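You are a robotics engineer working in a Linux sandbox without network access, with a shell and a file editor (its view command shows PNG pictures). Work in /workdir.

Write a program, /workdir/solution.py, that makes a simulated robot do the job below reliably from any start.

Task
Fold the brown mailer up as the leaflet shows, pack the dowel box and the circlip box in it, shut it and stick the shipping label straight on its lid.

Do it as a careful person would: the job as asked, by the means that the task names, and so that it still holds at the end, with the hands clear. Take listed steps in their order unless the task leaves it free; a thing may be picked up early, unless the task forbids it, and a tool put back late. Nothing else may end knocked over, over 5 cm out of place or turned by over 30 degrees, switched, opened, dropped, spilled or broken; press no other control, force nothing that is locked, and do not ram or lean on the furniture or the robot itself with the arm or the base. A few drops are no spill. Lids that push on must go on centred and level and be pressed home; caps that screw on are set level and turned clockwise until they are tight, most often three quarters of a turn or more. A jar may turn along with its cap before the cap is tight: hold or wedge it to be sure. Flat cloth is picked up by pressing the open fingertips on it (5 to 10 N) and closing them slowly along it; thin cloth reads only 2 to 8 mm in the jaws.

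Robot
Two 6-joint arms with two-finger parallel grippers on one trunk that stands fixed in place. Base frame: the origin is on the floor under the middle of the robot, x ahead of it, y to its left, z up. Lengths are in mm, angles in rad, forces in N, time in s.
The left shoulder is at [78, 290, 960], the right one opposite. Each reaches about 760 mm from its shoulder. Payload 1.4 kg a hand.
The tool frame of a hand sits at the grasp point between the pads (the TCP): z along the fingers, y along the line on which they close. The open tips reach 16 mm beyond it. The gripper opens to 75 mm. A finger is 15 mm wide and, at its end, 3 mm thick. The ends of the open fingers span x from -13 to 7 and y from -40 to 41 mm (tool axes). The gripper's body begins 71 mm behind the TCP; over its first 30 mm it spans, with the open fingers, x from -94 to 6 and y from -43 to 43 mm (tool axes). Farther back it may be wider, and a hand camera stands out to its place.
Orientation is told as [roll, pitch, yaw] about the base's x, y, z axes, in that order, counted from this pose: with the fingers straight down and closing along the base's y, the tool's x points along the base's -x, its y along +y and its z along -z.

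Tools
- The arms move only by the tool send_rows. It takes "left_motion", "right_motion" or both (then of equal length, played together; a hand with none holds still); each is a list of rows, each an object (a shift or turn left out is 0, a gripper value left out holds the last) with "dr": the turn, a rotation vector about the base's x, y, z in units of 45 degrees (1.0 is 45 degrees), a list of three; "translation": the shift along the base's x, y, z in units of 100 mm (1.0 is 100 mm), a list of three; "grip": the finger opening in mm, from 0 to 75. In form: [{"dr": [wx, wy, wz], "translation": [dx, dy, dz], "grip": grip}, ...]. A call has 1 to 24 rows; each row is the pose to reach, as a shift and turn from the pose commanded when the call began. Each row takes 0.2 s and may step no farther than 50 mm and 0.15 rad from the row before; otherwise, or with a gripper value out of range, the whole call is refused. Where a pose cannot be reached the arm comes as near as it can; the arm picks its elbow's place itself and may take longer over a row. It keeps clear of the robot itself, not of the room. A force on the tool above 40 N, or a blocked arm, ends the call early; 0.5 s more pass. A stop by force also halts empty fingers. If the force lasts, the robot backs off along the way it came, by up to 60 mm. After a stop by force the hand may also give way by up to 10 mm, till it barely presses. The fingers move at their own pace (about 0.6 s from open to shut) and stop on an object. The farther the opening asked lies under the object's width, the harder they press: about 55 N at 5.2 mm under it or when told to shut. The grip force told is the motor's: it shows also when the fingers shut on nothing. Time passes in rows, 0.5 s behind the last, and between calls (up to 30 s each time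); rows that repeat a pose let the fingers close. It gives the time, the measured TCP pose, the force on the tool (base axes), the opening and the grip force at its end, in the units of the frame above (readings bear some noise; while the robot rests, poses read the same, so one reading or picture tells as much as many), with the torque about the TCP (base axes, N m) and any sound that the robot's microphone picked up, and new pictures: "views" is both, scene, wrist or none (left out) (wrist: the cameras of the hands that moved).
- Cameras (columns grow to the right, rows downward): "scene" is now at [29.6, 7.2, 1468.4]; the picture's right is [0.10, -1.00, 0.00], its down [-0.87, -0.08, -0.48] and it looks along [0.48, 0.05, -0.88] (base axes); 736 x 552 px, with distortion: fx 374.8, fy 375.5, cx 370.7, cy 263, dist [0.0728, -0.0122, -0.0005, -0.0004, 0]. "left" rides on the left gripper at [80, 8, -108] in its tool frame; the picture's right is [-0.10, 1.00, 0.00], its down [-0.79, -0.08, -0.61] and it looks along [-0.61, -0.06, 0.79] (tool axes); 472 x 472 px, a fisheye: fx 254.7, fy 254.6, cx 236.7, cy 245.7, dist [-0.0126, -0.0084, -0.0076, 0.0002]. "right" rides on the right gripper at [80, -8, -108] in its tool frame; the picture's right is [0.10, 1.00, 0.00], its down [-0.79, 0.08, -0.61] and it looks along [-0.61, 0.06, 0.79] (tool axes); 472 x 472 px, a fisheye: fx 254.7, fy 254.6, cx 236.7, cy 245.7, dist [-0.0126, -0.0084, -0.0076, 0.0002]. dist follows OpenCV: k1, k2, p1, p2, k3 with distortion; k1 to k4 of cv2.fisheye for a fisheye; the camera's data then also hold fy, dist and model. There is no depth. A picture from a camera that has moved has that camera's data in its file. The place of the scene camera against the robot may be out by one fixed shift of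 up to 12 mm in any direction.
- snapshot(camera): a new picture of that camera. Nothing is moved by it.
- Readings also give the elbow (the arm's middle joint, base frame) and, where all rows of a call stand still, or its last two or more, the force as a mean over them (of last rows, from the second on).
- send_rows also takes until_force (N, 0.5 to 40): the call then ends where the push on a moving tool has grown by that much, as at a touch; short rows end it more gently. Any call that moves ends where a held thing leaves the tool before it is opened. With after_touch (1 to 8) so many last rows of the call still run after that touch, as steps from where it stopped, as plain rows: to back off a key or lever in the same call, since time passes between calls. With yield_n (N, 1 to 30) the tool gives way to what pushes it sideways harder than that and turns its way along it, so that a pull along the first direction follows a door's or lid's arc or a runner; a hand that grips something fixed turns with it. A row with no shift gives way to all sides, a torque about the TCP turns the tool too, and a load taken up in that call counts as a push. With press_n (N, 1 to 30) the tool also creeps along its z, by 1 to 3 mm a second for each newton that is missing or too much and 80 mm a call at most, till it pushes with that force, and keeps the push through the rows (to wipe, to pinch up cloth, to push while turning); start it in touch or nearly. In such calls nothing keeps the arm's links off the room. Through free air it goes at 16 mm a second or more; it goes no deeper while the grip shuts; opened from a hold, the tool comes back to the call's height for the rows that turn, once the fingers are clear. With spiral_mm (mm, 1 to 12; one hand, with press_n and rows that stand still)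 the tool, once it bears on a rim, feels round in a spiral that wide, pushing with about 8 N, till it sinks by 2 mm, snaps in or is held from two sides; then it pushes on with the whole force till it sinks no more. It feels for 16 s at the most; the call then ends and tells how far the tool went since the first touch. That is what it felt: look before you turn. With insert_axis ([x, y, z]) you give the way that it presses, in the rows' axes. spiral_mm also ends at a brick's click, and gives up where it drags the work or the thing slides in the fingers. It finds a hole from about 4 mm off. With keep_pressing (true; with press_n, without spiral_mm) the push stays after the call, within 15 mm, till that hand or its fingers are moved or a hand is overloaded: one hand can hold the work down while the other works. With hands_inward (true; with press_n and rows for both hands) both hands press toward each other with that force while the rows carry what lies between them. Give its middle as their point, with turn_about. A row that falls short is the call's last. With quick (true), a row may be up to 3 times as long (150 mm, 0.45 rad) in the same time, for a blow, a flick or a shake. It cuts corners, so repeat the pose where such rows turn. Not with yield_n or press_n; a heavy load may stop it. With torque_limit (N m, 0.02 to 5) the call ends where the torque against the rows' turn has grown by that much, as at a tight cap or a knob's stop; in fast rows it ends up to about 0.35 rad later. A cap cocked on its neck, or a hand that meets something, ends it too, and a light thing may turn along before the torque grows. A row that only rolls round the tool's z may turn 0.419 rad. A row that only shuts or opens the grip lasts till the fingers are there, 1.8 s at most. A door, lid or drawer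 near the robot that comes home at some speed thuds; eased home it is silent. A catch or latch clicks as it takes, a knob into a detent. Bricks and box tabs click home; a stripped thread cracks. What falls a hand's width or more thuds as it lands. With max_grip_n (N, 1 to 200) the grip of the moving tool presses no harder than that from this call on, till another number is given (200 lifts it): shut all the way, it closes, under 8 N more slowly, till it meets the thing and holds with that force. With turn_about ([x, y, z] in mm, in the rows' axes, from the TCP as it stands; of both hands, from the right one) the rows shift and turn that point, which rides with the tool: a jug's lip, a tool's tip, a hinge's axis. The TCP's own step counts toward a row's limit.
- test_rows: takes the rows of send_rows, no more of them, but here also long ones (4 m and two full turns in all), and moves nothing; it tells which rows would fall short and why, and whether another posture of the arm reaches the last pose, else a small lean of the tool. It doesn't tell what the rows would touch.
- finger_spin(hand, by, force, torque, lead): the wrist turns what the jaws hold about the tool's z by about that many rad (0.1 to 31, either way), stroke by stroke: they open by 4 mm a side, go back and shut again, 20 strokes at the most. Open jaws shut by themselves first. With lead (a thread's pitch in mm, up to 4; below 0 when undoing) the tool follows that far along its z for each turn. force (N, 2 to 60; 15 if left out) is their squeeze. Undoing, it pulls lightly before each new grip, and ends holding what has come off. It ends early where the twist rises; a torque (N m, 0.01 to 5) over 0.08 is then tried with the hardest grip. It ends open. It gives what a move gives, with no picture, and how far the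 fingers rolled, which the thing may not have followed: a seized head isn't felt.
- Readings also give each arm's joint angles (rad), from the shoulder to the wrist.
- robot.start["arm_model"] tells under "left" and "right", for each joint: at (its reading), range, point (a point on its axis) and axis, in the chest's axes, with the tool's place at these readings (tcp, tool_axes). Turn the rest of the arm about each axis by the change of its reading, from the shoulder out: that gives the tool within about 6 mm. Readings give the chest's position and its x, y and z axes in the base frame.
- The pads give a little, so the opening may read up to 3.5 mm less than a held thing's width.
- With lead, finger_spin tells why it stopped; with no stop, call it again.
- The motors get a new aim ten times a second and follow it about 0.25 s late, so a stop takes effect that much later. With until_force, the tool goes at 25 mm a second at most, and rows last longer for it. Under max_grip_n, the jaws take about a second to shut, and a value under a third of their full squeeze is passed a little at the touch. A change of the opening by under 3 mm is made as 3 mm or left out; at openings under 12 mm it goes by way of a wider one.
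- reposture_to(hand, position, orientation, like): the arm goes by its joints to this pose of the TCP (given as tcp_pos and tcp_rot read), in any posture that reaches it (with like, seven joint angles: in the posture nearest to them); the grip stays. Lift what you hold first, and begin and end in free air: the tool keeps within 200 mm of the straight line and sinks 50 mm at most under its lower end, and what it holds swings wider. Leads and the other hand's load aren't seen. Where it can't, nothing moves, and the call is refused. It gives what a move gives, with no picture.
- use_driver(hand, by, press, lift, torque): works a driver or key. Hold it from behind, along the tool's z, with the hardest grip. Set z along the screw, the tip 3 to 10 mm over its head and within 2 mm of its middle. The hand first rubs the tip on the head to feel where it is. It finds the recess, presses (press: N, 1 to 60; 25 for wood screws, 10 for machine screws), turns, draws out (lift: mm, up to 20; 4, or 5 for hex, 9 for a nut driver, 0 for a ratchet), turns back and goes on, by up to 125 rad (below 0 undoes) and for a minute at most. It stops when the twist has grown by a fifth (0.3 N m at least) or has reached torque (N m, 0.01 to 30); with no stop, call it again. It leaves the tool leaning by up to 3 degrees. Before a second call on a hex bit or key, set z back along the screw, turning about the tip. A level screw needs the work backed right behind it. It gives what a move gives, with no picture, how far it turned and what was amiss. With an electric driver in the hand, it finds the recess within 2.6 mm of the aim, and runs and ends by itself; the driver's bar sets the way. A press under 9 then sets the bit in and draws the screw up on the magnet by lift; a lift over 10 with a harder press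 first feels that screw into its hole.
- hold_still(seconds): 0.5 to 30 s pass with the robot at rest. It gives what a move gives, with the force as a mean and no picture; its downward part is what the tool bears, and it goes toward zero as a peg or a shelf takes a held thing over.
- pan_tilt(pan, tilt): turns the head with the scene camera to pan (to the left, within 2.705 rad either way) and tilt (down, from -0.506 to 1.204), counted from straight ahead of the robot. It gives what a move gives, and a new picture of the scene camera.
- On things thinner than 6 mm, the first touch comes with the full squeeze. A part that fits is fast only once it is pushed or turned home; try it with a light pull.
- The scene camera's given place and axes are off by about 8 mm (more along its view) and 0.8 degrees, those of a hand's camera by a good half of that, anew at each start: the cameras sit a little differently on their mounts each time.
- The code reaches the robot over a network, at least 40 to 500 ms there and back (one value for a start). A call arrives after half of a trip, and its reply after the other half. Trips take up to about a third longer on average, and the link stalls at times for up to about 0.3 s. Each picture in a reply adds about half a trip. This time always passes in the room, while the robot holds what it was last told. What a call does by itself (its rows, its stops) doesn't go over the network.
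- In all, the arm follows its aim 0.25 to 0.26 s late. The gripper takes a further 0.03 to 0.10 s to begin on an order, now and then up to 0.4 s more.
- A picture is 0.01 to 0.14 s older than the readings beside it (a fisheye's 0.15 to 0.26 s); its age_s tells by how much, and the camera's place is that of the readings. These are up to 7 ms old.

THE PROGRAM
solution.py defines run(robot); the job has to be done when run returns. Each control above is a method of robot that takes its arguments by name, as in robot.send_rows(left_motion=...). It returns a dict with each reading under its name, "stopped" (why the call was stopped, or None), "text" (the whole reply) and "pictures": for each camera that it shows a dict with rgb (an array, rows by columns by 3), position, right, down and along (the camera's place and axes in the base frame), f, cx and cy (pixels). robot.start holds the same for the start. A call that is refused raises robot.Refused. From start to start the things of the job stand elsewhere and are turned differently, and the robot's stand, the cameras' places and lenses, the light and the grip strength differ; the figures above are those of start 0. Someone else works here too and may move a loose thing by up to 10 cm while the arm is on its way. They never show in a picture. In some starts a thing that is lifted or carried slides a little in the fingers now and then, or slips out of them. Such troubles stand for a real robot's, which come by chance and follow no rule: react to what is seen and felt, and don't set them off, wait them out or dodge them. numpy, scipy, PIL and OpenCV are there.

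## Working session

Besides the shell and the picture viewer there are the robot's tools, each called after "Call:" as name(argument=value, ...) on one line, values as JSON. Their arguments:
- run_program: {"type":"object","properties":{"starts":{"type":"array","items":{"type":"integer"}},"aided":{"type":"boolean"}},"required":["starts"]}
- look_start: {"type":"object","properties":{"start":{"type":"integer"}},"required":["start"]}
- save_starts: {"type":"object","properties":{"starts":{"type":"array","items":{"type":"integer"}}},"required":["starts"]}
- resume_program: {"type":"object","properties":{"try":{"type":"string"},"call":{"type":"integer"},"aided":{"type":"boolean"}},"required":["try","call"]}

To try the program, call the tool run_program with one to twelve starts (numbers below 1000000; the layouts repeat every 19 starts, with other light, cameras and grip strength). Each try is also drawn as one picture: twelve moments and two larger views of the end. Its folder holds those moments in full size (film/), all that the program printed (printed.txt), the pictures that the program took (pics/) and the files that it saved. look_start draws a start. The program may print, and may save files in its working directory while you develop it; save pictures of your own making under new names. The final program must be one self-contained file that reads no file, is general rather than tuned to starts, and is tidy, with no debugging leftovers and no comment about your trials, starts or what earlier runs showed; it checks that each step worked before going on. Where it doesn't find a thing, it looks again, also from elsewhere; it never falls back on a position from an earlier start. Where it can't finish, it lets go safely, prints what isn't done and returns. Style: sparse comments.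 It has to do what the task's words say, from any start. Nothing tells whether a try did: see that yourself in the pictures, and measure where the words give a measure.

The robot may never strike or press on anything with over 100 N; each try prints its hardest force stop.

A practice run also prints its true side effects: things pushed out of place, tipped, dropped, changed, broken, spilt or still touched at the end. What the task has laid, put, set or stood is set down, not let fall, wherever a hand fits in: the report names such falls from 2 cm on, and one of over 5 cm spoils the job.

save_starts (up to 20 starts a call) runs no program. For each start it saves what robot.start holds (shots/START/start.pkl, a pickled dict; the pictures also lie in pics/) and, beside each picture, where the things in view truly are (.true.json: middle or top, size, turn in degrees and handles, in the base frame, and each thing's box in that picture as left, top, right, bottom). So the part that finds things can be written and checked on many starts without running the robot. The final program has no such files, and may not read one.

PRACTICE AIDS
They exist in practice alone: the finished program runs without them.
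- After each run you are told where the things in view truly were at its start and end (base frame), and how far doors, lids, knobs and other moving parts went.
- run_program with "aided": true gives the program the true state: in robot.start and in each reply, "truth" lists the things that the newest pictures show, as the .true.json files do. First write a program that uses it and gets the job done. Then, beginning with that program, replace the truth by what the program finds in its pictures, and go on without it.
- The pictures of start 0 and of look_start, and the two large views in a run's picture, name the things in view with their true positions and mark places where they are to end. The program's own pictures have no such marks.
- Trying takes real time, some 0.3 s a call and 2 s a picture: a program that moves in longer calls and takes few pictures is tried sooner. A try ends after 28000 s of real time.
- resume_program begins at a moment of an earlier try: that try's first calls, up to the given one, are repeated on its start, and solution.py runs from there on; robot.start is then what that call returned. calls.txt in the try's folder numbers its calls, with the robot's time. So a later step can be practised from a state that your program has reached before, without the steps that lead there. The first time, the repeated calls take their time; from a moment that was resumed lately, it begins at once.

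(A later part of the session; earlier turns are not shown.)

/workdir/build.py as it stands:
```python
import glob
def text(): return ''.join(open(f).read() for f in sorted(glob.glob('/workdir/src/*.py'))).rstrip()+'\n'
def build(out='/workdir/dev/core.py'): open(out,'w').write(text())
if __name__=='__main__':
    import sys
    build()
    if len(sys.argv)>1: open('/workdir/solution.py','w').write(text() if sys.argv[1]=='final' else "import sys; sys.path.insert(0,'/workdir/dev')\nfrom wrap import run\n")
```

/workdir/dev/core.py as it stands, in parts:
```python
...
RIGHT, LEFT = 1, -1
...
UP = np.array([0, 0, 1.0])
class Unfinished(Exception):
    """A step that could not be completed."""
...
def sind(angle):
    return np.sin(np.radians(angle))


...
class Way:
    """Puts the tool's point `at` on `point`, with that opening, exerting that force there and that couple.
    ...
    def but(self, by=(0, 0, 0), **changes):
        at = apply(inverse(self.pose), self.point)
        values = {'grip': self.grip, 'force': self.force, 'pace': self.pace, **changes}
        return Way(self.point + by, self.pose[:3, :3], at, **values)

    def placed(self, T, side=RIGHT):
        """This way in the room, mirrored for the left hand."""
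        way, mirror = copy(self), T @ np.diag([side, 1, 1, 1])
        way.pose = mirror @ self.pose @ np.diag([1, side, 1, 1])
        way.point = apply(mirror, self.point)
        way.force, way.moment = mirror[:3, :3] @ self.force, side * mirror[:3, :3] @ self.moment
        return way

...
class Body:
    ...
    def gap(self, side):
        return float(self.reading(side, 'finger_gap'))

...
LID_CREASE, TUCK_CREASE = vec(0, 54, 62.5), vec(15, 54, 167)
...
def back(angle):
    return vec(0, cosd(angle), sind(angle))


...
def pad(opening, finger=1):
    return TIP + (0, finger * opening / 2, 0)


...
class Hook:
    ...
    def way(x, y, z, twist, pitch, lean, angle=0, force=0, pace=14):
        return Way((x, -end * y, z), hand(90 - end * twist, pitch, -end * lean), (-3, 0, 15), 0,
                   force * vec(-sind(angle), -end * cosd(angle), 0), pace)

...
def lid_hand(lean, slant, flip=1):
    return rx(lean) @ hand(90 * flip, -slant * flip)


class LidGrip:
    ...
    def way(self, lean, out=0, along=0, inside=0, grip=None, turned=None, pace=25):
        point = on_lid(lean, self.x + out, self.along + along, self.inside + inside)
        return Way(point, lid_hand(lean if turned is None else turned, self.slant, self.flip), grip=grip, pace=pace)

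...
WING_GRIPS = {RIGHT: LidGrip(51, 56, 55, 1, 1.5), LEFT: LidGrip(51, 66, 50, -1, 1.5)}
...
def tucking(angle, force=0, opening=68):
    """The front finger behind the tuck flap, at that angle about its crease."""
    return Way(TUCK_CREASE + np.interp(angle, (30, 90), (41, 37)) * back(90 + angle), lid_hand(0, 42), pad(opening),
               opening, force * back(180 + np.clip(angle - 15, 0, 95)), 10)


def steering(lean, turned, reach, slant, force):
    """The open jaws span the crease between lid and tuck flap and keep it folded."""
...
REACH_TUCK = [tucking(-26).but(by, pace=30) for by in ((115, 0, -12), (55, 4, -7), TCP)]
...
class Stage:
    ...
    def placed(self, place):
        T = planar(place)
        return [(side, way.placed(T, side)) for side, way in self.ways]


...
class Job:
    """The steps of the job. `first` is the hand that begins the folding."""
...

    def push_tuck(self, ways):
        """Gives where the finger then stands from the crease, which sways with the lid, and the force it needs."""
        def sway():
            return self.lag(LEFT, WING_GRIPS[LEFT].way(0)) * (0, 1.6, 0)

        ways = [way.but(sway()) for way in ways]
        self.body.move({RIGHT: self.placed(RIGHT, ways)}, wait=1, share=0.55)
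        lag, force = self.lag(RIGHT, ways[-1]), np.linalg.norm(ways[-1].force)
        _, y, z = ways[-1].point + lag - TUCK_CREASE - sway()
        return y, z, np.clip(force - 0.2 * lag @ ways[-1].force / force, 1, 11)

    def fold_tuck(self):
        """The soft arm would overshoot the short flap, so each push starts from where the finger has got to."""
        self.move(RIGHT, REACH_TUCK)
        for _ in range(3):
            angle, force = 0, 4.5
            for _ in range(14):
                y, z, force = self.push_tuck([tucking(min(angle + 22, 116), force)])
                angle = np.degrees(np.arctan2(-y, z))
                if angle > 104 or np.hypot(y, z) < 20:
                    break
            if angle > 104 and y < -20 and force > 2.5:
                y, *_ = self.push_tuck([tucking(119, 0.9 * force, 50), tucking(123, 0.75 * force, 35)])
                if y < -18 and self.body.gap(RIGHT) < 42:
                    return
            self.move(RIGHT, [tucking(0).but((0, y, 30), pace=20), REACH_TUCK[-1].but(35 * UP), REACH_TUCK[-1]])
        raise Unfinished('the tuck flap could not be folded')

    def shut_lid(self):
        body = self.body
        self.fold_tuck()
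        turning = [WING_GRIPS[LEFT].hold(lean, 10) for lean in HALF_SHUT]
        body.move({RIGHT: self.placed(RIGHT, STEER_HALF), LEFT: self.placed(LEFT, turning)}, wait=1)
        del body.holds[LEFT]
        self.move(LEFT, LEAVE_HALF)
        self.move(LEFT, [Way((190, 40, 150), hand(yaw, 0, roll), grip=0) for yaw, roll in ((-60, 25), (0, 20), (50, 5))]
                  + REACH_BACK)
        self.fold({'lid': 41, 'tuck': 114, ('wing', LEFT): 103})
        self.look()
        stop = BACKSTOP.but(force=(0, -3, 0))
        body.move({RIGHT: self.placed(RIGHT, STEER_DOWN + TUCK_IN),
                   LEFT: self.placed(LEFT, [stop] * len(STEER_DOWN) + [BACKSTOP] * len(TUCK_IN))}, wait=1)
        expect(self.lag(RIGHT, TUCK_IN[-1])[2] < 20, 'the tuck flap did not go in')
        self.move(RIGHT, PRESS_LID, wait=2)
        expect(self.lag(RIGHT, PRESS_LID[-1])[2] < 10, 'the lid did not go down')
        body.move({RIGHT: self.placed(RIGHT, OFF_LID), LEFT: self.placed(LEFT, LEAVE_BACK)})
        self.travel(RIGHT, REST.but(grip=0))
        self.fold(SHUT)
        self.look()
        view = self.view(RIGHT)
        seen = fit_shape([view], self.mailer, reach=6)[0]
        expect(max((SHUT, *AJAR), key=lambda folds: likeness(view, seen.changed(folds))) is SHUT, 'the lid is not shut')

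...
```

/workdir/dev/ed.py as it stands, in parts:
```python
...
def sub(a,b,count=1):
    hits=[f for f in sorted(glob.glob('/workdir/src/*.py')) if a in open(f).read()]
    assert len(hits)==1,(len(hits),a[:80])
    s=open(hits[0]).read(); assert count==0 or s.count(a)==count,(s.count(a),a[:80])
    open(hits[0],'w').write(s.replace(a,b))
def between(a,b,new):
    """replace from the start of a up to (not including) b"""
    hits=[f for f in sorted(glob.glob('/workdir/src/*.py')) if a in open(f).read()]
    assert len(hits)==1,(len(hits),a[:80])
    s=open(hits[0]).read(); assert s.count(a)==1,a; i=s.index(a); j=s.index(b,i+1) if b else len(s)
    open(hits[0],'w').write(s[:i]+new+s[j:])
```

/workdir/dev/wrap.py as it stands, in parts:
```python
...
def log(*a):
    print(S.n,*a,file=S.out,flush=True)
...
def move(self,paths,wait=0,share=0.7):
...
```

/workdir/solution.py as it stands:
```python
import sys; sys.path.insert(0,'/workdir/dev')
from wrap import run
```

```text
truly, parts that move: brown mailer right front ear turns from 90 (shut) to 0 (open) degrees: -0 at the start, -75 to 156.9 on the way, 89.5 at the end; brown mailer left front ear turns from 90 (shut) to 0 (open) degrees: -0 at the start, -75 to 155.3 on the way, 89.5 at the end; brown mailer right outer wall turns from 90 (shut) to 0 (open) degrees: -0 at the start, -0 to 90.5 on the way, 89.5 at the end; brown mailer right wall top turns from 90 (shut) to 0 (open) degrees: 0 at the start, 0 to 98.7 on the way, 89.6 at the end; brown mailer right inner wall turns from 90 (shut) to 0 (open) degrees: 0 at the start, -0.9 to 109 on the way, 89.7 at the end; brown mailer front wall turns from 90 (shut) to 0 (open) degrees: -0 at the start, -0 to 160.1 on the way, 89.3 at the end; brown mailer left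 outer wall turns from 90 (shut) to 0 (open) degrees: -0 at the start, -0 to 90.4 on the way, 89.6 at the end; brown mailer right back ear turns from 90 (shut) to 0 (open) degrees: 0 at the start, -29.1 to 155.5 on the way, 89.5 at the end
end

start 90: the program ran to its end; ended at 636 s after 299 calls; force stops 0; side effects: mb mailer lid is still touched; mb mailer left dust is still touched; picture: runs/109_start90/film.png
truly, at the start (base frame, mm): brown mailer middle [361.0, 82.0, 741.0], turned -99.0 degrees; dowel box middle [506.0, -224.0, 748.0], turned 76.0 degrees; brown mailer inside top [365.0, 82.0, 743.0], turned -99.0 degrees; circlip box middle [394.0, -245.0, 749.0], turned 63.0 degrees; shipping label middle [527.0, 322.0, 815.0], turned -109.0 degrees; brown mailer front wall middle [278.0, 96.0, 741.0], turned to 0.0 degrees (shut 90.0, open 0.0); brown mailer left front ear middle [297.0, 203.0, 741.0], turned to -0.0 degrees (shut 90.0, open 0.0); brown mailer left outer wall middle [380.0, 200.0, 741.0], turned to -0.0 degrees (shut 90.0, open 0.0); brown mailer right front ear middle [262.0, -11.0, 741.0], turned to -0.0 degrees (shut 90.0, open 0.0); brown mailer back wall middle [445.0, 69.0, 741.0], turned to -0.0 degrees (shut 90.0, open 0.0); brown mailer left wall top middle [386.0, 233.0, 741.0], turned to 0.0 degrees (shut 90.0, open 0.0); brown mailer right outer wall middle [342.0, -35.0, 741.0], turned to -0.0 degrees (shut 90.0, open 0.0); brown mailer left back ear middle [461.0, 176.0, 741.0], turned to 0.0 degrees (shut 90.0, open 0.0); brown mailer left inner wall middle [391.0, 266.0, 741.0], turned to 0.0 degrees (shut 90.0, open 0.0); brown mailer right wall top middle [336.0, -68.0, 741.0], turned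 to 0.0 degrees (shut 90.0, open 0.0); brown mailer right back ear middle [426.0, -38.0, 741.0], turned to 0.0 degrees (shut 90.0, open 0.0)
truly, at the end (base frame, mm): brown mailer middle [392.0, 4.0, 741.0], turned -89.0 degrees; dowel box middle [401.0, -21.0, 751.0], turned -180.0 degrees; brown mailer inside top [396.0, 4.0, 743.0], turned -89.0 degrees; circlip box middle [394.0, 37.0, 752.0], turned 0.0 degrees; shipping label middle [527.0, 322.0, 815.0], turned -109.0 degrees; brown mailer left lid wing middle [441.0, 60.0, 855.0], turned to 172.0 degrees (shut 90.0, open 0.0); brown mailer lid middle [445.0, 5.0, 855.0], turned to -1.7 degrees (shut 90.0, open 0.0); brown mailer tuck flap middle [424.0, 4.0, 923.0], turned to 55.0 degrees (shut 90.0, open 0.0); brown mailer left wall top middle [390.0, 89.0, 803.0], turned to 81.3 degrees (shut 90.0, open 0.0); brown mailer left inner wall middle [390.0, 85.0, 774.0], turned to 98.0 degrees (shut 90.0, open 0.0); brown mailer left outer wall middle [390.0, 92.0, 772.0], turned to 89.6 degrees (shut 90.0, open 0.0); brown mailer back wall middle [445.0, 5.0, 772.0], turned to 91.2 degrees (shut 90.0, open 0.0); brown mailer right lid wing middle [424.0, -69.0, 855.0], turned to 98.3 degrees (shut 90.0, open 0.0); brown mailer front wall middle [338.0, 3.0, 772.0], turned to 90.5 degrees (shut 90.0, open 0.0); brown mailer right wall top middle [394.0, -81.0, 803.0], turned to 80.0 degrees (shut 90.0, open 0.0); brown mailer right inner wall middle [394.0, -78.0, 774.0], turned to 99.2 degrees (shut 90.0, open 0.0)
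truly, parts that move: brown mailer front wall turns from 90 (shut) to 0 (open) degrees: 0 at the start, 0 to 159.4 on the way, 90.5 at the end; brown mailer left front ear turns from 90 (shut) to 0 (open) degrees: -0 at the start, -72.8 to 155.1 on the way, 89.5 at the end; brown mailer left outer wall turns from 90 (shut) to 0 (open) degrees: -0 at the start, -0 to 90.4 on the way, 89.6 at the end; brown mailer right front ear turns from 90 (shut) to 0 (open) degrees: -0 at the start, -72.8 to 154.8 on the way, 89.5 at the end; brown mailer back wall turns from 90 (shut) to 0 (open) degrees: -0 at the start, -0 to 148.9 on the way, 91.2 at the end; brown mailer left wall top turns from 90 (shut) to 0 (open) degrees: 0 at the start, 0 to 99 on the way, 81.3 at the end; brown mailer right outer wall turns from 90 (shut) to 0 (open) degrees: -0 at the start, -0 to 90.4 on the way, 89.6 at the end; brown mailer left back ear turns from 90 (shut) to 0 (open) degrees: 0 at the start, -29.3 to 153.4 on the way, 89.5 at the end
FAILED 10 shutting the lid the tuck flap could not be folded call 296

start 92: the program ran to its end; ended at 796 s after 353 calls; force stops 0; side effects: none; picture: runs/109_start92/film.png
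truly, at the start (base frame, mm): brown mailer middle [404.0, 63.0, 741.0], turned -87.0 degrees; dowel box middle [544.0, -181.0, 748.0], turned 94.0 degrees; brown mailer inside top [408.0, 63.0, 743.0], turned -87.0 degrees; circlip box middle [639.0, -194.0, 749.0], turned -110.0 degrees; shipping label middle [513.0, 364.0, 815.0], turned -109.0 degrees; brown mailer left front ear middle [315.0, 167.0, 741.0], turned to -0.0 degrees (shut 90.0, open 0.0); brown mailer front wall middle [319.0, 59.0, 741.0], turned to 0.0 degrees (shut 90.0, open 0.0); brown mailer left outer wall middle [398.0, 182.0, 741.0], turned to -0.0 degrees (shut 90.0, open 0.0); brown mailer left wall top middle [396.0, 215.0, 741.0], turned to 0.0 degrees (shut 90.0, open 0.0); brown mailer left inner wall middle [395.0, 249.0, 741.0], turned to 0.0 degrees (shut 90.0, open 0.0); brown mailer left back ear middle [481.0, 175.0, 741.0], turned to 0.0 degrees (shut 90.0, open 0.0); brown mailer right front ear middle [326.0, -50.0, 741.0], turned to -0.0 degrees (shut 90.0, open 0.0); brown mailer back wall middle [488.0, 67.0, 741.0], turned to -0.0 degrees (shut 90.0, open 0.0); brown mailer right outer wall middle [409.0, -56.0, 741.0], turned to -0.0 degrees (shut 90.0, open 0.0); brown mailer right wall top middle [411.0, -90.0, 741.0], turned to 0.0 degrees (shut 90.0, open 0.0); brown mailer right back ear middle [492.0, -42.0, 741.0], turned to 0.0 degrees (shut 90.0, open 0.0)
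truly, at the end (base frame, mm): brown mailer middle [374.0, -13.0, 741.0], turned -94.0 degrees; brown mailer inside top [378.0, -14.0, 743.0], turned -94.0 degrees; shipping label middle [372.0, -31.0, 802.0], turned -93.0 degrees; lead boot middle [349.0, 545.0, 749.0], turned -90.0 degrees; lead boot middle [349.0, 600.0, 749.0], turned -90.0 degrees; lead boot middle [349.0, 655.0, 749.0], turned -90.0 degrees; ignition lead middle [500.0, 539.0, 745.0]; ignition lead middle [500.0, 594.0, 745.0]; label feeder middle [553.0, 350.0, 777.0], turned -109.0 degrees; brown mailer right wall top middle [368.0, -98.0, 803.0], turned to 90.1 degrees (shut 90.0, open 0.0); brown mailer right front ear middle [337.0, -96.0, 771.0], turned to 89.5 degrees (shut 90.0, open 0.0); brown mailer right outer wall middle [368.0, -102.0, 772.0], turned to 89.5 degrees (shut 90.0, open 0.0); ignition lead middle [500.0, 649.0, 745.0]; brown mailer right inner wall middle [368.0, -95.0, 773.0], turned to 89.2 degrees (shut 90.0, open 0.0); brown mailer right lid wing middle [370.0, -85.0, 778.0], turned to 103.2 degrees (shut 90.0, open 0.0); brown mailer left wall top middle [379.0, 72.0, 802.0], turned to 92.7 degrees (shut 90.0, open 0.0)
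truly, parts that move: brown mailer left front ear turns from 90 (shut) to 0 (open) degrees: -0 at the start, -75.7 to 154.8 on the way, 89.5 at the end; brown mailer front wall turns from 90 (shut) to 0 (open) degrees: 0 at the start, 0 to 160.3 on the way, 89.3 at the end; brown mailer left outer wall turns from 90 (shut) to 0 (open) degrees: -0 at the start, -0 to 90.5 on the way, 89.6 at the end; brown mailer left wall top turns from 90 (shut) to 0 (open) degrees: 0 at the start, 0 to 99.2 on the way, 92.7 at the end; brown mailer left inner wall turns from 90 (shut) to 0 (open) degrees: 0 at the start, 0 to 109.7 on the way, 86.7 at the end; brown mailer left back ear turns from 90 (shut) to 0 (open) degrees: 0 at the start, -24.2 to 132.6 on the way, 89.5 at the end; brown mailer right front ear turns from 90 (shut) to 0 (open) degrees: -0 at the start, -75.7 to 156.7 on the way, 89.5 at the end; brown mailer back wall turns from 90 (shut) to 0 (open) degrees: -0 at the start, -0 to 147 on the way, 91.1 at the end
end

start 93: the program ran to its end; ended at 780 s after 321 calls; force stops 0; side effects: mb mailer lid is still touched; mb mailer left dust is still touched; picture: runs/109_start93/film.png
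truly, at the start (base frame, mm): brown mailer middle [300.0, -19.0, 741.0], turned -116.0 degrees; dowel box middle [412.0, -333.0, 748.0], turned 10.0 degrees; brown mailer inside top [304.0, -21.0, 743.0], turned -116.0 degrees; circlip box middle [279.0, -326.0, 749.0], turned -120.0 degrees; shipping label middle [496.0, 179.0, 815.0], turned -66.0 degrees; brown mailer left front ear middle [273.0, 115.0, 741.0], turned to -0.0 degrees (shut 90.0, open 0.0); brown mailer front wall middle [224.0, 17.0, 741.0], turned to 0.0 degrees (shut 90.0, open 0.0); brown mailer left outer wall middle [352.0, 88.0, 741.0], turned to -0.0 degrees (shut 90.0, open 0.0); brown mailer left wall top middle [367.0, 118.0, 741.0], turned to 0.0 degrees (shut 90.0, open 0.0); brown mailer left inner wall middle [381.0, 148.0, 741.0], turned to 0.0 degrees (shut 90.0, open 0.0); brown mailer right back ear middle [328.0, -154.0, 741.0], turned to 0.0 degrees (shut 90.0, open 0.0); brown mailer left back ear middle [422.0, 42.0, 741.0], turned to 0.0 degrees (shut 90.0, open 0.0); brown mailer right lid wing middle [408.0, -182.0, 741.0], turned to 0.0 degrees (shut 90.0, open 0.0); brown mailer right inner wall middle [219.0, -187.0, 741.0], turned to 0.0 degrees (shut 90.0, open 0.0); brown mailer back wall middle [376.0, -56.0, 741.0], turned to -0.0 degrees (shut 90.0, open 0.0); brown mailer right wall top middle [234.0, -157.0, 741.0], turned to 0.0 degrees (shut 90.0, open 0.0)
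truly, at the end (base frame, mm): brown mailer middle [373.0, -81.0, 741.0], turned -99.0 degrees; dowel box middle [372.0, -111.0, 751.0], turned -9.0 degrees; brown mailer inside top [377.0, -82.0, 743.0], turned -99.0 degrees; circlip box middle [380.0, -50.0, 752.0], turned 171.0 degrees; shipping label middle [496.0, 179.0, 815.0], turned -66.0 degrees; brown mailer left lid wing middle [432.0, -35.0, 855.0], turned to 172.0 degrees (shut 90.0, open 0.0); brown mailer lid middle [426.0, -90.0, 855.0], turned to -2.4 degrees (shut 90.0, open 0.0); brown mailer tuck flap middle [406.0, -87.0, 924.0], turned to 52.5 degrees (shut 90.0, open 0.0); brown mailer left wall top middle [386.0, 3.0, 803.0], turned to 82.2 degrees (shut 90.0, open 0.0); brown mailer left inner wall middle [386.0, -1.0, 773.0], turned to 97.0 degrees (shut 90.0, open 0.0); brown mailer left outer wall middle [387.0, 6.0, 772.0], turned to 89.6 degrees (shut 90.0, open 0.0); brown mailer back wall middle [425.0, -90.0, 772.0], turned to 91.2 degrees (shut 90.0, open 0.0); brown mailer right lid wing middle [393.0, -157.0, 856.0], turned to 103.5 degrees (shut 90.0, open 0.0); brown mailer front wall middle [320.0, -72.0, 772.0], turned to 90.5 degrees (shut 90.0, open 0.0); brown mailer right wall top middle [359.0, -165.0, 803.0], turned to 89.6 degrees (shut 90.0, open 0.0); brown mailer right back ear middle [388.0, -170.0, 770.0], turned to 89.5 degrees (shut 90.0, open 0.0)
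truly, parts that move: brown mailer left front ear turns from 90 (shut) to 0 (open) degrees: -0 at the start, -70.2 to 155.7 on the way, 89.5 at the end; brown mailer front wall turns from 90 (shut) to 0 (open) degrees: 0 at the start, 0 to 158.6 on the way, 90.5 at the end; brown mailer left outer wall turns from 90 (shut) to 0 (open) degrees: -0 at the start, -0 to 90.4 on the way, 89.6 at the end; brown mailer left wall top turns from 90 (shut) to 0 (open) degrees: 0 at the start, 0 to 98.4 on the way, 82.2 at the end; brown mailer left inner wall turns from 90 (shut) to 0 (open) degrees: 0 at the start, -1.8 to 110.3 on the way, 97 at the end; brown mailer right back ear turns from 90 (shut) to 0 (open) degrees: 0 at the start, -30.3 to 154.1 on the way, 89.5 at the end; brown mailer left back ear turns from 90 (shut) to 0 (open) degrees: 0 at the start, -30.3 to 124 on the way, 89.5 at the end; brown mailer right lid wing turns from 90 (shut) to 0 (open) degrees: 0 at the start, -1.5 to 172 on the way, 103.5 at the end
FAILED 10 shutting the lid the tuck flap could not be folded call 318
```

```bash
cd /workdir; for s in 78 81 83 90 93; do echo == $s; grep -E "tuck" runs/109_start$s/log.txt | sed -e 's#shut_lid/fold_tuck##; s#/push_tuck##; s/M[0-9]*,-*[0-9]*,-*[0-9]*//' | cut -c1-150 | head -24; done
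```

```text
== 78
254  R[ 15.  72. 204.] lag[ 2. -6. -5.] f[ 2. -3. -1.] g68.4 holdlag[-12.  -3.  -6.] F=0.0  
255  R[ 15.  35. 205.] lag[ 1.  4. -9.] f[1. 6. 0.] g68.0 holdlag[-12.  -6.  -6.] F=4.5  tf=14
256  R[ 15.  22. 200.] lag[ 1. 13. -6.] f[0. 7. 3.] g67.8 holdlag[-12.  -6.  -6.] F=5.1  tf=18
257  R[ 15.  18. 197.] lag[  2.   4. -10.] f[0. 6. 2.] g67.8 holdlag[-12.  -6.  -6.] F=7.1  lid=3 tf=43
258  R[ 15.   8. 180.] lag[  5. -15. -18.] f[-1.  3.  3.] g68.2 holdlag[-12.  -5.  -7.] F=6.9  tf=94
259  R[ 15.  14. 151.] lag[  5.  -8. -11.] f[-0.  0.  0.] g68.4 holdlag[-12.  -4.  -7.] F=2.2  lid=-1 tf=45
260  R[ 15.  72. 204.] lag[ 1. -5. -9.] f[ 1. -2. -0.] g68.4 holdlag[-12.  -4.  -6.] F=0.0  
261  R[ 15.  34. 205.] lag[  2. -32. -11.] f[ 1. -1. -1.] g68.4 holdlag[-11.  -3.  -6.] F=4.5  
262  R[ 15.  14. 171.] lag[  4.  -8. -12.] f[-1.  2.  1.] g68.4 holdlag[-12.  -3.  -7.] F=1.0  
263  R[ 15.  18. 151.] lag[ 2. -6. -5.] f[-0. -0.  0.] g68.4 holdlag[-11.  -3.  -6.] F=1.0  
264  R[ 15.  72. 204.] lag[ 1. -6. -9.] f[-1.  2. -0.] g68.4 holdlag[-11.  -3.  -6.] F=0.0  
265  R[ 15.  36. 205.] lag[  1. -33.  -9.] f[ 1. -1. -1.] g68.4 holdlag[-11.  -3.  -7.] F=4.5  
266  R[ 15.  15. 173.] lag[  3.  -9. -11.] f[ 0.  3. -1.] g68.4 holdlag[-10.  -4.  -6.] F=1.0  
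267  R[ 15.  17. 151.] lag[ 3. -6. -6.] f[ 1. -0.  0.] g68.4 holdlag[-10.  -4.  -6.] F=1.0  
268  R[ 15.  72. 204.] lag[ 1. -6. -9.] f[-1.  3.  0.] g68.4 holdlag[-10.  -4.  -6.] F=0.0  
268 FAILED the tuck flap could not be folded
== 81
365  R[ 15.  72. 204.] lag[ 4. -6. -0.] f[ 1. -4. -1.] g68.4 holdlag[-13.  -4.  -8.] F=0.0  
366  R[ 15.  33. 205.] lag[ 2.  7. -7.] f[0. 6. 0.] g68.0 holdlag[-13.  -6.  -9.] F=4.5  tf=15
367  R[ 15.  24. 202.] lag[ 3. 11. -5.] f[1. 6. 2.] g67.6 holdlag[-14.  -7.  -9.] F=5.8  tf=19
368  R[ 15.  19. 199.] lag[ 2.  4. -8.] f[0. 6. 2.] g67.6 holdlag[-13.  -8.  -9.] F=7.7  tf=42
369  R[ 15.   9. 185.] lag[  4. -11. -15.] f[-1.  5.  2.] g68.0 holdlag[-12.  -7.  -9.] F=7.7  tf=86
370  R[ 15.  10. 155.] lag[  7.  -4. -15.] f[-0. -1.  0.] g68.4 holdlag[-12.  -5.  -9.] F=4.0  tf=42
371  R[ 15.  72. 204.] lag[-0. -1.  3.] f[-1.  2.  1.] g68.4 holdlag[-12.  -5.  -9.] F=0.0  
372  R[ 15.  32. 205.] lag[ -0. -22.  -4.] f[-1.  2.  1.] g68.4 holdlag[-12.  -4.  -9.] F=4.5  lid=-2
373  R[ 15.  14. 179.] lag[ 2. -6. -5.] f[-1.  1. -0.] g68.4 holdlag[-12.  -5.  -9.] F=1.0  
374  R[ 15.  13. 159.] lag[ 1. -1. -2.] f[-0. -0. -0.] g68.4 holdlag[-12.  -4.  -9.] F=1.0  
375  R[ 15.  72. 204.] lag[-0.  2.  6.] f[-1. -0.  1.] g68.4 holdlag[-12.  -4.  -9.] F=0.0  
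376  R[ 15.  34. 205.] lag[ -0. -23.  -5.] f[-0.  1.  0.] g68.4 holdlag[-12.  -4.  -9.] F=4.5  
377  R[ 15.  13. 179.] lag[ 2. -5. -7.] f[ 0. -1.  0.] g68.4 holdlag[-12.  -5.  -9.] F=1.0  
378  R[ 15.  13. 158.] lag[ 2. -1. -2.] f[-0. -1. -0.] g68.4 holdlag[-11.  -6.  -9.] F=1.0  
379  R[ 15.  72. 204.] lag[-0.  2.  6.] f[-0.  1. -0.] g68.4 holdlag[-11.  -5.  -9.] F=0.0  
379 FAILED the tuck flap could not be folded
== 83
301  R[ 15.  72. 204.] lag[ 3. -3. -2.] f[ 1. -1. -0.] g68.0 holdlag[-16.  -3. -10.] F=0.0  
302  R[ 15.  34. 205.] lag[ 0.  6. -6.] f[-0.  9.  0.] g67.7 holdlag[-15.  -5. -10.] F=4.5  tf=15
303  R[ 15.  24. 201.] lag[ 0. 10. -4.] f[1. 7. 3.] g67.7 holdlag[-15.  -7. -10.] F=5.5  lid=2 tf=18
304  R[ 15.  17. 198.] lag[  1.   3. -10.] f[0. 7. 3.] g67.7 holdlag[-15.  -6.  -9.] F=7.1  tf=47
305  R[ 15.   8. 179.] lag[  2. -10. -15.] f[-1.  2.  3.] g68.0 holdlag[-15.  -6. -10.] F=6.7  tf=91
306  R[ 15.  11. 151.] lag[ 5. -9. -6.] f[ 0. -0.  3.] g68.3 holdlag[-15.  -5. -10.] F=3.2  lid=-0 tf=114
307  R[ 15.  72. 204.] lag[ 2. -3. -8.] f[-2.  3.  1.] g68.0 holdlag[-14.  -4. -10.] F=0.0  tf=58
308  R[ 15.  32. 205.] lag[ -1. -32.  -8.] f[-1.  1.  0.] g68.0 holdlag[-15.  -3. -10.] F=4.5  
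309  R[ 15.  14. 173.] lag[ 2. -7. -8.] f[ 0. -1. -0.] g68.0 holdlag[-14.  -4. -10.] F=1.0  
310  R[ 15.  17. 151.] lag[ 2. -9. -0.] f[0. 0. 2.] g68.3 holdlag[-14.  -4. -10.] F=1.0  
311  R[ 15.  72. 204.] lag[ 2. -4. -6.] f[-2.  2.  1.] g68.0 holdlag[-14.  -4. -10.] F=0.0  tf=55
312  R[ 15.  33. 205.] lag[  1. -33.  -9.] f[ 1. -2. -1.] g68.0 holdlag[-14.  -3. -10.] F=4.5  lid=-3 tf=58
313  R[ 15.  14. 172.] lag[  2.  -7. -10.] f[-0.  1.  1.] g68.0 holdlag[-13.  -4. -10.] F=1.0  
314  R[ 15.  15. 151.] lag[ 3. -7. -0.] f[0. 0. 0.] g68.3 holdlag[-13.  -4. -10.] F=1.0  
315  R[ 15.  72. 204.] lag[ 2. -4. -8.] f[-1.  2.  0.] g68.0 holdlag[-13.  -5. -10.] F=0.0  tf=51
315 FAILED the tuck flap could not be folded
== 90
281  R[ 15.  72. 204.] lag[ 4. -3. -3.] f[ 1. -4. -1.] g68.5 holdlag[-11.  -2.  -7.] F=0.0  
282  R[ 15.  35. 205.] lag[ 3.  6. -8.] f[1. 5. 2.] g68.2 holdlag[-11.  -4.  -7.] F=4.5  tf=13
283  R[ 15.  25. 201.] lag[ 3. 10. -4.] f[-0.  7.  2.] g68.0 holdlag[-10.  -5.  -7.] F=5.6  lid=2 tf=18
284  R[ 15.  19. 197.] lag[ 3.  3. -8.] f[1. 5. 2.] g68.0 holdlag[-10.  -6.  -7.] F=7.3  tf=43
285  R[ 15.  10. 181.] lag[  5. -12. -14.] f[0. 1. 3.] g68.3 holdlag[-10.  -4.  -7.] F=7.1  tf=85
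286  R[ 15.  12. 153.] lag[  8. -10.  -7.] f[0. 1. 3.] g68.6 holdlag[-10.  -5.  -8.] F=3.3  tf=111
287  R[ 15.  72. 204.] lag[ 2. -2. -7.] f[-1. -0. -0.] g68.5 holdlag[-10.  -4.  -8.] F=0.0  tf=55
288  R[ 15.  32. 205.] lag[  3. -28.  -7.] f[ 1. -1. -1.] g68.5 holdlag[-10.  -1.  -6.] F=4.5  lid=-2
289  R[ 15.  16. 174.] lag[ 3. -8. -4.] f[0. 2. 1.] g68.5 holdlag[-10.  -3.  -7.] F=1.0  
290  R[ 15.  15. 155.] lag[  4. -13.  -1.] f[ 0. -1.  2.] g68.6 holdlag[-10.  -3.  -7.] F=1.0  tf=71
291  R[ 15.  72. 204.] lag[ 1. -1. -7.] f[-1.  3.  1.] g68.5 holdlag[-10.  -3.  -7.] F=0.0  tf=55
292  R[ 15.  35. 205.] lag[  0. -29.  -8.] f[-0.  1.  1.] g68.5 holdlag[-10.  -2.  -7.] F=4.5  
293  R[ 15.  14. 175.] lag[ 3. -5. -5.] f[-1.  2.  1.] g68.5 holdlag[-10.  -3.  -7.] F=1.0  
294  R[ 15.  15. 155.] lag[  4. -11.   2.] f[0. 0. 3.] g68.6 holdlag[-10.  -3.  -7.] F=1.0  tf=68
295  R[ 15.  17. 151.] lag[  5. -14.   1.] f[ 1. -2.  2.] g68.6 holdlag[-10.  -2.  -7.] F=1.4  tf=74
296  R[ 15.  72. 204.] lag[ 1. -0. -9.] f[-1.  3.  1.] g68.5 holdlag[-10.  -2.  -7.] F=0.0  tf=55
296 FAILED the tuck flap could not be folded
== 93
303  R[ 15.  72. 204.] lag[ 0. -2.  0.] f[ 0. -1. -1.] g68.4 holdlag[-12.  -5.  -9.] F=0.0  
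304  R[ 15.  35. 205.] lag[ 0.  6. -4.] f[ 0.  5. -0.] g68.0 holdlag[-12.  -6. -10.] F=4.5  tf=14
305  R[ 15.  25. 201.] lag[ 0.  7. -1.] f[2. 5. 2.] g68.0 holdlag[-12.  -7. -10.] F=5.5  tf=23
306  R[ 15.  18. 194.] lag[ 1.  0. -6.] f[0. 6. 2.] g68.0 holdlag[-12.  -6. -10.] F=6.8  tf=49
307  R[ 15.  10. 177.] lag[  5. -11. -10.] f[1. 2. 3.] g68.2 holdlag[-12.  -6.  -9.] F=6.3  tf=87
308  R[ 15.  13. 153.] lag[ 7. -8. -5.] f[ 2. -0.  3.] g68.4 holdlag[-11.  -6. -10.] F=3.5  tf=109
309  R[ 15.  15. 147.] lag[  7.  -2. -12.] f[ 1.  0. -0.] g52.6 holdlag[-11.  -6. -10.] F=2.0  lid=-3 tf=76
310  R[ 15.  72. 204.] lag[-0. -2.  1.] f[-0. -0.  1.] g67.6 holdlag[-11.  -6.  -9.] F=0.0  tf=56
311  R[ 15.  33. 205.] lag[  2. -29.  -7.] f[-0.  1.  0.] g67.6 holdlag[-12.  -5.  -9.] F=4.5  
312  R[ 15.  15. 174.] lag[ 3. -6. -6.] f[-2.  1.  1.] g67.6 holdlag[-11.  -6.  -9.] F=1.0  
313  R[ 15.  14. 155.] lag[  3. -13.  -2.] f[ 0. -0.  2.] g67.8 holdlag[-11.  -6.  -9.] F=1.0  tf=75
314  R[ 15.  72. 204.] lag[ 2. -2. -1.] f[-1.  0.  0.] g67.6 holdlag[-11.  -6.  -9.] F=0.0  tf=56
315  R[ 15.  34. 205.] lag[  2. -30.  -6.] f[-1.  2.  0.] g67.6 holdlag[-12.  -5.  -9.] F=4.5  
316  R[ 15.  16. 174.] lag[ 3. -6. -6.] f[-1. -0.  1.] g67.6 holdlag[-11.  -6. -10.] F=1.0  
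317  R[ 15.  16. 154.] lag[ 3. -4. -0.] f[1. 1. 0.] g67.6 holdlag[-11.  -6.  -9.] F=1.0  
318  R[ 15.  72. 204.] lag[ 1. -2.  4.] f[-0.  1.  0.] g67.6 holdlag[-11.  -6.  -9.] F=0.0  tf=52
318 FAILED the tuck flap could not be folded
```

```bash
cd /workdir && for s in 76 84 86 89 80 85 92; do echo == $s; grep -E "tuck" runs/109_start$s/log.txt | sed -e 's#shut_lid/fold_tuck##; s#/push_tuck##; s/M[0-9]*,-*[0-9]*,-*[0-9]*//' | cut -c1-150 | head -20; done; sed -n '/^def tucking/,/^BACKSTOP/p' src/g_paths.py; grep -n "REACH_TUCK" -A3 src/g_paths.py
```

```text
== 76
296  R[ 15.  72. 204.] lag[ 3. -4. -1.] f[ 0. -3. -0.] g67.5 holdlag[-13.  -4.  -9.] F=0.0  
297  R[ 15.  33. 205.] lag[ 2.  6. -6.] f[-0.  8.  0.] g67.0 holdlag[-13.  -5.  -9.] F=4.5  tf=13
298  R[ 15.  23. 201.] lag[ 2.  9. -5.] f[ 1.  5. -0.] g67.0 holdlag[-13.  -6.  -9.] F=5.6  tf=22
299  R[ 15.  16. 194.] lag[ 3.  4. -6.] f[-1.  6.  3.] g67.0 holdlag[-13.  -5.  -9.] F=6.9  tf=44
300  R[ 15.  10. 178.] lag[ 3.  1. -8.] f[1. 2. 4.] g67.5 holdlag[-13.  -5.  -9.] F=6.9  tf=81
301  R[ 15.  10. 156.] lag[ 3.  3. -4.] f[0. 1. 5.] g67.5 holdlag[-12.  -7.  -9.] F=5.6  tf=110
302  R[ 15.  13. 147.] lag[2. 3. 0.] f[1. 0. 6.] g36.0 holdlag[-12.  -6.  -9.] F=3.5  tf=116
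== 84
296  R[ 15.  72. 204.] lag[ 1. -4.  1.] f[ 1. -3. -1.] g67.8 holdlag[-11.  -2.  -6.] F=0.0  
297  R[ 15.  34. 205.] lag[ 1.  7. -6.] f[ 1.  5. -0.] g67.2 holdlag[-11.  -4.  -6.] F=4.5  tf=14
298  R[ 15.  25. 201.] lag[ 1.  8. -3.] f[1. 7. 2.] g67.2 holdlag[-11.  -4.  -6.] F=5.8  tf=24
299  R[ 15.  18. 195.] lag[ 1.  3. -6.] f[-0.  5.  2.] g67.2 holdlag[-11.  -4.  -6.] F=7.0  tf=49
300  R[ 15.  11. 179.] lag[  3.  -7. -10.] f[-1.  4.  3.] g67.5 holdlag[-11.  -4.  -6.] F=6.9  tf=87
301  R[ 15.  12. 155.] lag[ 6. -5. -4.] f[ 1. -2.  3.] g67.5 holdlag[-10.  -4.  -6.] F=4.4  tf=109
302  R[ 15.  15. 147.] lag[2. 1. 3.] f[1. 1. 5.] g35.1 holdlag[-10.  -4.  -6.] F=2.8  tf=116
== 86
302  R[ 15.  72. 204.] lag[ 3. -1. -0.] f[-1.  1.  0.] g68.3 holdlag[ -9.  -5. -11.] F=0.0  
303  R[ 15.  31. 205.] lag[ 2.  8. -6.] f[2. 7. 2.] g67.8 holdlag[ -9.  -7. -12.] F=4.5  tf=14
304  R[ 15.  23. 203.] lag[ 2.  8. -5.] f[-1.  8.  1.] g67.8 holdlag[ -9.  -8. -12.] F=5.9  tf=22
305  R[ 15.  15. 197.] lag[ 2. -4. -8.] f[0. 5. 4.] g68.0 holdlag[ -9.  -9. -13.] F=7.2  lid=3 tf=53
306  R[ 15.   4. 176.] lag[  6. -16.  -6.] f[2. 1. 6.] g68.3 holdlag[ -8.  -6. -12.] F=5.7  lid=-2 tf=27
307  R[ 15.  12. 155.] lag[  7.  -4. -10.] f[ 1. -0. -0.] g68.3 holdlag[ -8.  -6. -12.] F=3.0  
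308  R[ 15.  72. 204.] lag[ 2. -2. -6.] f[-0.  2.  1.] g68.3 holdlag[ -8.  -6. -12.] F=0.0  
309  R[ 15.  31. 205.] lag[ 2. -9. -4.] f[1. 2. 1.] g68.3 holdlag[ -8.  -5. -11.] F=4.5  tf=46
310  R[ 15.  14. 187.] lag[ 1. -2.  2.] f[1. 3. 3.] g68.3 holdlag[ -8.  -7. -12.] F=2.5  tf=62
311  R[ 15.   8. 175.] lag[-0.  2.  2.] f[0. 2. 4.] g68.3 holdlag[ -8.  -7. -12.] F=2.6  tf=76
312  R[ 15.   8. 163.] lag[-0.  0.  3.] f[0. 0. 4.] g68.3 holdlag[ -8.  -8. -12.] F=3.2  tf=89
313  R[ 15.  10. 153.] lag[1. 1. 1.] f[-0.  0.  4.] g68.3 holdlag[ -8.  -8. -12.] F=3.8  tf=106
314  R[ 15.  13. 147.] lag[1. 5. 2.] f[ 1. -0.  5.] g36.1 holdlag[ -8.  -9. -12.] F=3.1  tf=116
== 89
305  R[ 15.  72. 204.] lag[ 3. -3. -1.] f[ 1. -4. -2.] g67.6 holdlag[ -8.  -5. -10.] F=0.0  
306  R[ 15.  31. 205.] lag[ 4.  4. -7.] f[1. 5. 1.] g67.3 holdlag[ -8.  -8. -10.] F=4.5  tf=12
307  R[ 15.  19. 201.] lag[ 4. 10. -5.] f[0. 6. 2.] g67.3 holdlag[ -8.  -9. -10.] F=5.2  lid=5 tf=15
308  R[ 15.  13. 197.] lag[ 4.  5. -7.] f[-0.  7.  3.] g67.3 holdlag[ -8. -10. -10.] F=6.9  tf=34
309  R[ 15.   5. 183.] lag[  7. -11. -12.] f[0. 2. 2.] g67.6 holdlag[ -9.  -9. -10.] F=7.2  tf=78
310  R[ 15.   5. 156.] lag[ 9. -8. -7.] f[ 1. -0.  3.] g67.6 holdlag[ -8.  -9. -11.] F=3.9  tf=106
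311  R[ 15.   9. 147.] lag[2. 3. 2.] f[1. 1. 4.] g35.3 holdlag[ -8.  -8. -11.] F=1.9  tf=114
== 80
300  R[ 15.  72. 204.] lag[ 1. -1.  2.] f[ 1. -3. -1.] g67.7 holdlag[-12.  -4.  -8.] F=0.0  
301  R[ 15.  34. 205.] lag[ 2.  6. -4.] f[ 1.  5. -0.] g67.3 holdlag[-12.  -5.  -8.] F=4.5  tf=14
302  R[ 15.  25. 201.] lag[ 1.  9. -1.] f[1. 5. 2.] g67.3 holdlag[-12.  -5.  -8.] F=5.6  tf=21
303  R[ 15.  19. 196.] lag[ 2.  1. -5.] f[0. 6. 1.] g67.3 holdlag[-12.  -6.  -8.] F=7.2  tf=46
304  R[ 15.  10. 180.] lag[ 3. -5. -8.] f[1. 2. 4.] g67.7 holdlag[-12.  -5.  -7.] F=7.0  tf=81
305  R[ 15.  11. 157.] lag[ 5. -3. -4.] f[0. 1. 4.] g67.7 holdlag[-12.  -5.  -8.] F=5.1  tf=107
306  R[ 15.  16. 147.] lag[3. 1. 3.] f[ 1. -0.  6.] g36.4 holdlag[-11.  -4.  -8.] F=3.2  tf=116
== 85
279  R[ 15.  72. 204.] lag[-0. -4. -3.] f[-1.  2.  1.] g68.4 holdlag[-10.  -2.  -6.] F=0.0  
280  R[ 15.  36. 205.] lag[ 1.  4. -8.] f[0. 6. 0.] g67.9 holdlag[-10.  -5.  -6.] F=4.5  tf=14
281  R[ 15.  24. 199.] lag[ 1. 12. -3.] f[1. 6. 3.] g67.9 holdlag[-10.  -5.  -6.] F=5.0  
282  R[ 15.  19. 195.] lag[ 2.  1. -9.] f[1. 6. 4.] g67.8 holdlag[-10.  -6.  -6.] F=6.9  tf=48
283  R[ 15.  10. 177.] lag[  2.  -0. -10.] f[-0.  4.  5.] g68.1 holdlag[-10.  -5.  -6.] F=6.3  tf=88
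284  R[ 15.  12. 153.] lag[ 5. -5. -8.] f[-0. -1.  4.] g68.5 holdlag[-10.  -5.  -6.] F=4.6  tf=116
285  R[ 15.  17. 147.] lag[ 0. -4.  2.] f[2. 2. 6.] g34.6 holdlag[-10.  -5.  -7.] F=2.3  lid=3
== 92
290  R[ 15.  72. 204.] lag[ 4. -7. -3.] f[ 1. -2. -1.] g68.6 holdlag[-13.  -3.  -7.] F=0.0  
291  R[ 15.  34. 205.] lag[ 3.  5. -8.] f[0. 6. 1.] g67.9 holdlag[-12.  -5.  -7.] F=4.5  lid=2 tf=14
292  R[ 15.  23. 200.] lag[ 4. 10. -5.] f[1. 7. 2.] g67.9 holdlag[-12.  -6.  -8.] F=5.3  tf=21
293  R[ 15.  17. 195.] lag[  4.   3. -10.] f[0. 6. 2.] g67.9 holdlag[-12.  -6.  -8.] F=6.9  tf=50
294  R[ 15.   8. 176.] lag[  3.  -3. -11.] f[-0.  1.  4.] g68.2 holdlag[-12.  -5.  -7.] F=6.4  tf=90
295  R[ 15.  12. 152.] lag[ 6. -6. -8.] f[ 1. -0.  3.] g68.6 holdlag[-12.  -5.  -8.] F=4.2  tf=115
296  R[ 15.  15. 147.] lag[-0.  0.  3.] f[-0.  1.  6.] g35.3 holdlag[-12.  -4.  -7.] F=2.1  
def tucking(angle, force=0, opening=68):
    """The front finger behind the tuck flap, at that angle about its crease."""
    return Way(TUCK_CREASE + np.interp(angle, (30, 90), (41, 37)) * back(90 + angle), lid_hand(0, 42), pad(opening),
               opening, force * back(180 + np.clip(angle - 15, 0, 95)), 10)


def steering(lean, turned, reach, slant, force):
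    """The open jaws span the crease between lid and tuck flap and keep it folded."""
    flap = lean - 58
    span = reach * cosd(turned - flap) / cosd(lean - turned)
    opening = reach * sind(turned - flap) + span * sind(lean - turned) + 4
    push = rx(lean) @ (0, -1, 0) * np.interp(lean, (0, 60), (2, 3.5)) * force / 5 + back(flap) * force
    return Way(on_lid(lean, 15, 104.5 - span, -1.5), lid_hand(turned, slant), pad(opening, -1), opening, push, 7)


def on_top(lean, turned, opening, force=0, along=80, pace=6):
    return Way(on_lid(lean, 7.5, along, -1.5), lid_hand(turned, 30), pad(opening, -1), opening, -force * UP, pace)


WINGS = {side: wing_paths(grip) for side, grip in WING_GRIPS.items()}
REACH_TUCK = [tucking(-26).but(by, pace=30) for by in ((115, 0, -12), (55, 4, -7), TCP)]
HALF_SHUT = (10.5, 21, 31.5, 42)
STEER_HALF = [steering(a, 0.3 * a, 36 - 0.06 * a, 42 - 0.15 * a, 5 - 0.05 * a) for a in HALF_SHUT]
LEAVE_HALF = [WING_GRIPS[LEFT].way(42, *w, pace=20) for w in (
    (0, 0, 0), (0, 0, 1.5, 12), (19, 4, 4.5, 20), (74, 19, -1.5, 24), (114, 19, -31.5, 24))]
BACKSTOP = Way((0, 59, 42), lid_hand(-12, 42), grip=0, pace=7)
291:REACH_TUCK = [tucking(-26).but(by, pace=30) for by in ((115, 0, -12), (55, 4, -7), TCP)]
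292-HALF_SHUT = (10.5, 21, 31.5, 42)
293-STEER_HALF = [steering(a, 0.3 * a, 36 - 0.06 * a, 42 - 0.15 * a, 5 - 0.05 * a) for a in HALF_SHUT]
294-LEAVE_HALF = [WING_GRIPS[LEFT].way(42, *w, pace=20) for w in (
```

```bash
cd /workdir && cat src/c_mailer.py | head -50; cat dev/ed.py; grep -n "== 10" runs/109_start{78,81,93,86}/log.txt; sed -n 120,140p dev/wrap.py
```

```text
# ---------------------------------------------------------------- the mailer

def both_halves(half):
    return half + [(-x, y) for x, y in half[::-1] if x]


def cut_out():
    """Panels of the blank: name -> parent, point on the crease, its axis, outline."""
    panels = {
        'floor': (None, (0, 0), (1, 0), both_halves([(88, -54), (88, 54)])),
        'front': ('floor', (0, -54), (-1, 0),
                  both_halves([(0, -104.5), (7, -107.5), (10, -114.5), (85, -114.5), (85, -54)])),
        'back': ('floor', (0, 54), (1, 0), both_halves([(85, 54), (85, 115)])),
        'lid': ('back', (0, 115), (1, 0), both_halves([(78, 115), (78, 219.5)])),
        'tuck': ('lid', (0, 219.5), (1, 0), both_halves([(74, 219.5), (74, 255), (68.5, 267.5), (56, 273)])),
    }
    ear = [(85, 57.5), (131, 57.5), (135, 61.5), (135, 98), (110, 112.5), (85, 113.5)]
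    inner = [(156, 51), (215.5, 48.5), (215.5, 38), (218.5, 37), (218.5, 20), (215.5, 19)]
    flaps = {
        'outer': ('floor', [(88, -55.5), (149.5, -55.5), (149.5, 55.5), (88, 55.5)]),
        'top': ('outer', [(149.5, -51), (156, -51), (156, 51), (149.5, 51)]),
        'inner': ('top', inner + [(x, -y) for x, y in inner[::-1]]),
        'front ear': ('front', [(x, -y) for x, y in ear]),
        'back ear': ('back', ear),
        'wing': ('lid', [(78, 117.5), (90, 120.5), (100, 127), (115, 143), (129.5, 163), (129.5, 195), (78, 214)]),
    }
    for side, (name, (parent, outline)) in product(SIDES, flaps.items()):
        panels[name, side] = (parent if parent in panels else (parent, side), (outline[0][0] * side, 0),
                              (0, -side), [(x * side, y) for x, y in outline])
    return panels


PANELS = cut_out()
CARD = 3.0
RIMS = {name: along_outline([(x, y, 0) for x, y in panel[3]], 4) for name, panel in PANELS.items()}


class Mailer:
    """Where the mailer lies and how far each crease is folded."""

    ink = 'card'

    def __init__(self, place, folds=()):
        self.place = vec(*place)
        self.folds = {**dict.fromkeys(PANELS, 0.0), **dict(folds)}

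    @property
    def frame(self):
        return planar(self.place)

import glob
def sub(a,b,count=1):
    hits=[f for f in sorted(glob.glob('/workdir/src/*.py')) if a in open(f).read()]
    assert len(hits)==1,(len(hits),a[:80])
    s=open(hits[0]).read(); assert count==0 or s.count(a)==count,(s.count(a),a[:80])
    open(hits[0],'w').write(s.replace(a,b))
def between(a,b,new):
    """replace from the start of a up to (not including) b"""
    hits=[f for f in sorted(glob.glob('/workdir/src/*.py')) if a in open(f).read()]
    assert len(hits)==1,(len(hits),a[:80])
    s=open(hits[0]).read(); assert s.count(a)==1,a; i=s.index(a); j=s.index(b,i+1) if b else len(s)
    open(hits[0],'w').write(s[:i]+new+s[j:])
runs/109_start78/log.txt:181:253 == 10 shutting the lid t=647 real=1312
runs/109_start81/log.txt:263:364 == 10 shutting the lid t=964 real=1774
runs/109_start93/log.txt:216:302 == 10 shutting the lid t=746 real=1558
runs/109_start86/log.txt:215:301 == 10 shutting the lid t=714 real=1455
        except (Unfinished,robot.Refused) as e:
            log('FAILED',e); print('FAILED',i,name,e,'call',S.n)
            if not getattr(S,'dry',0):
                for side in (None,1,-1): job.view(side)
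            return
    log('== end',' '.join(f'{k}={v:.0f}' for k,v in S.A.items()),{k:(t['centre'],t.get('yaw'),t.get('tilt')) for k,t in S.things.items() if 'lead' not in k},'t=%.0f real=%.0f'%(job.body.reply['time_s'],time.time()-S.t0)); print('end')
```

```bash
cd /workdir && cat > /tmp/e.py <<'EOF'
import sys; sys.path.insert(0,'dev')
from ed import *
between('def tucking(','def steering(','''def tucking(angle, force=0, opening=68, radius=38):
    """The front finger behind the tuck flap, at that angle about its crease."""
    return Way(TUCK_CREASE + radius * back(90 + angle), lid_hand(0, 42), pad(opening), opening,
               force * back(180 + np.clip(angle - 5, 0, 105)), 10)


''')
sub("REACH_TUCK = [tucking(-26).but(","REACH_TUCK = [tucking(-26, radius=41).but(")
between('    def push_tuck(','    def shut_lid(','''    def push_tuck(self, ways):
        """Gives the finger's angle and radius about the crease, which sways with the lid, and the force it needs."""
        def sway():
            return self.lag(LEFT, WING_GRIPS[LEFT].way(0)) * (0, 1.6, 0)

        ways = [way.but(sway()) for way in ways]
        self.body.move({RIGHT: self.placed(RIGHT, ways)}, wait=1, share=0.55)
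        lag, force = self.lag(RIGHT, ways[-1]), np.linalg.norm(ways[-1].force)
        _, y, z = ways[-1].point + lag - TUCK_CREASE - sway()
        return np.degrees(np.arctan2(-y, z)), np.hypot(y, z), force - 0.2 * lag @ ways[-1].force / force

    def fold_tuck(self):
        """The soft arm would overshoot the short flap, so each push starts from where the finger has got to."""
        self.move(RIGHT, REACH_TUCK)
        for _ in range(3):
            angle, force, aim = 0, 3, 42
            for _ in range(18):
                angle, radius, force = self.push_tuck([tucking(min(angle + 16, 116), force, radius=aim)])
                aim = np.clip(aim + 0.6 * (38 - radius), 28, 50)
                force = np.clip(min(force, force * radius / 38), 1, np.interp(angle, (30, 80), (7, 5.5)))
                if angle > 104 or not 20 < radius < 50:
                    break
            if angle > 104 and radius < 50:
                closing = [tucking(119, force, 50, aim), tucking(123, 0.85 * force, 35, aim)]
                angle, radius, force = self.push_tuck(closing)
                if angle < 135 and radius > 20 and force > 1.2 and self.body.gap(RIGHT) < 42:
                    return
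            above = tucking(0).but((0, -radius * sind(angle), 30), pace=20)
            self.move(RIGHT, [above, REACH_TUCK[-1].but(35 * UP), REACH_TUCK[-1]])
        raise Unfinished('the tuck flap could not be folded')

''')
EOF
python /tmp/e.py && cat >> dev/wrap.py <<'EOF'
_pt=Job.push_tuck
def pt(self,ways):
    r=_pt(self,ways); log('    tuck angle %.0f radius %.1f need %.1f'%r); return r
Job.push_tuck=pt
EOF
echo '{"until":11}' > dev/cfg.json; python build.py dev; awk 'length>120' src/*.py
```

```text
(no output)
```

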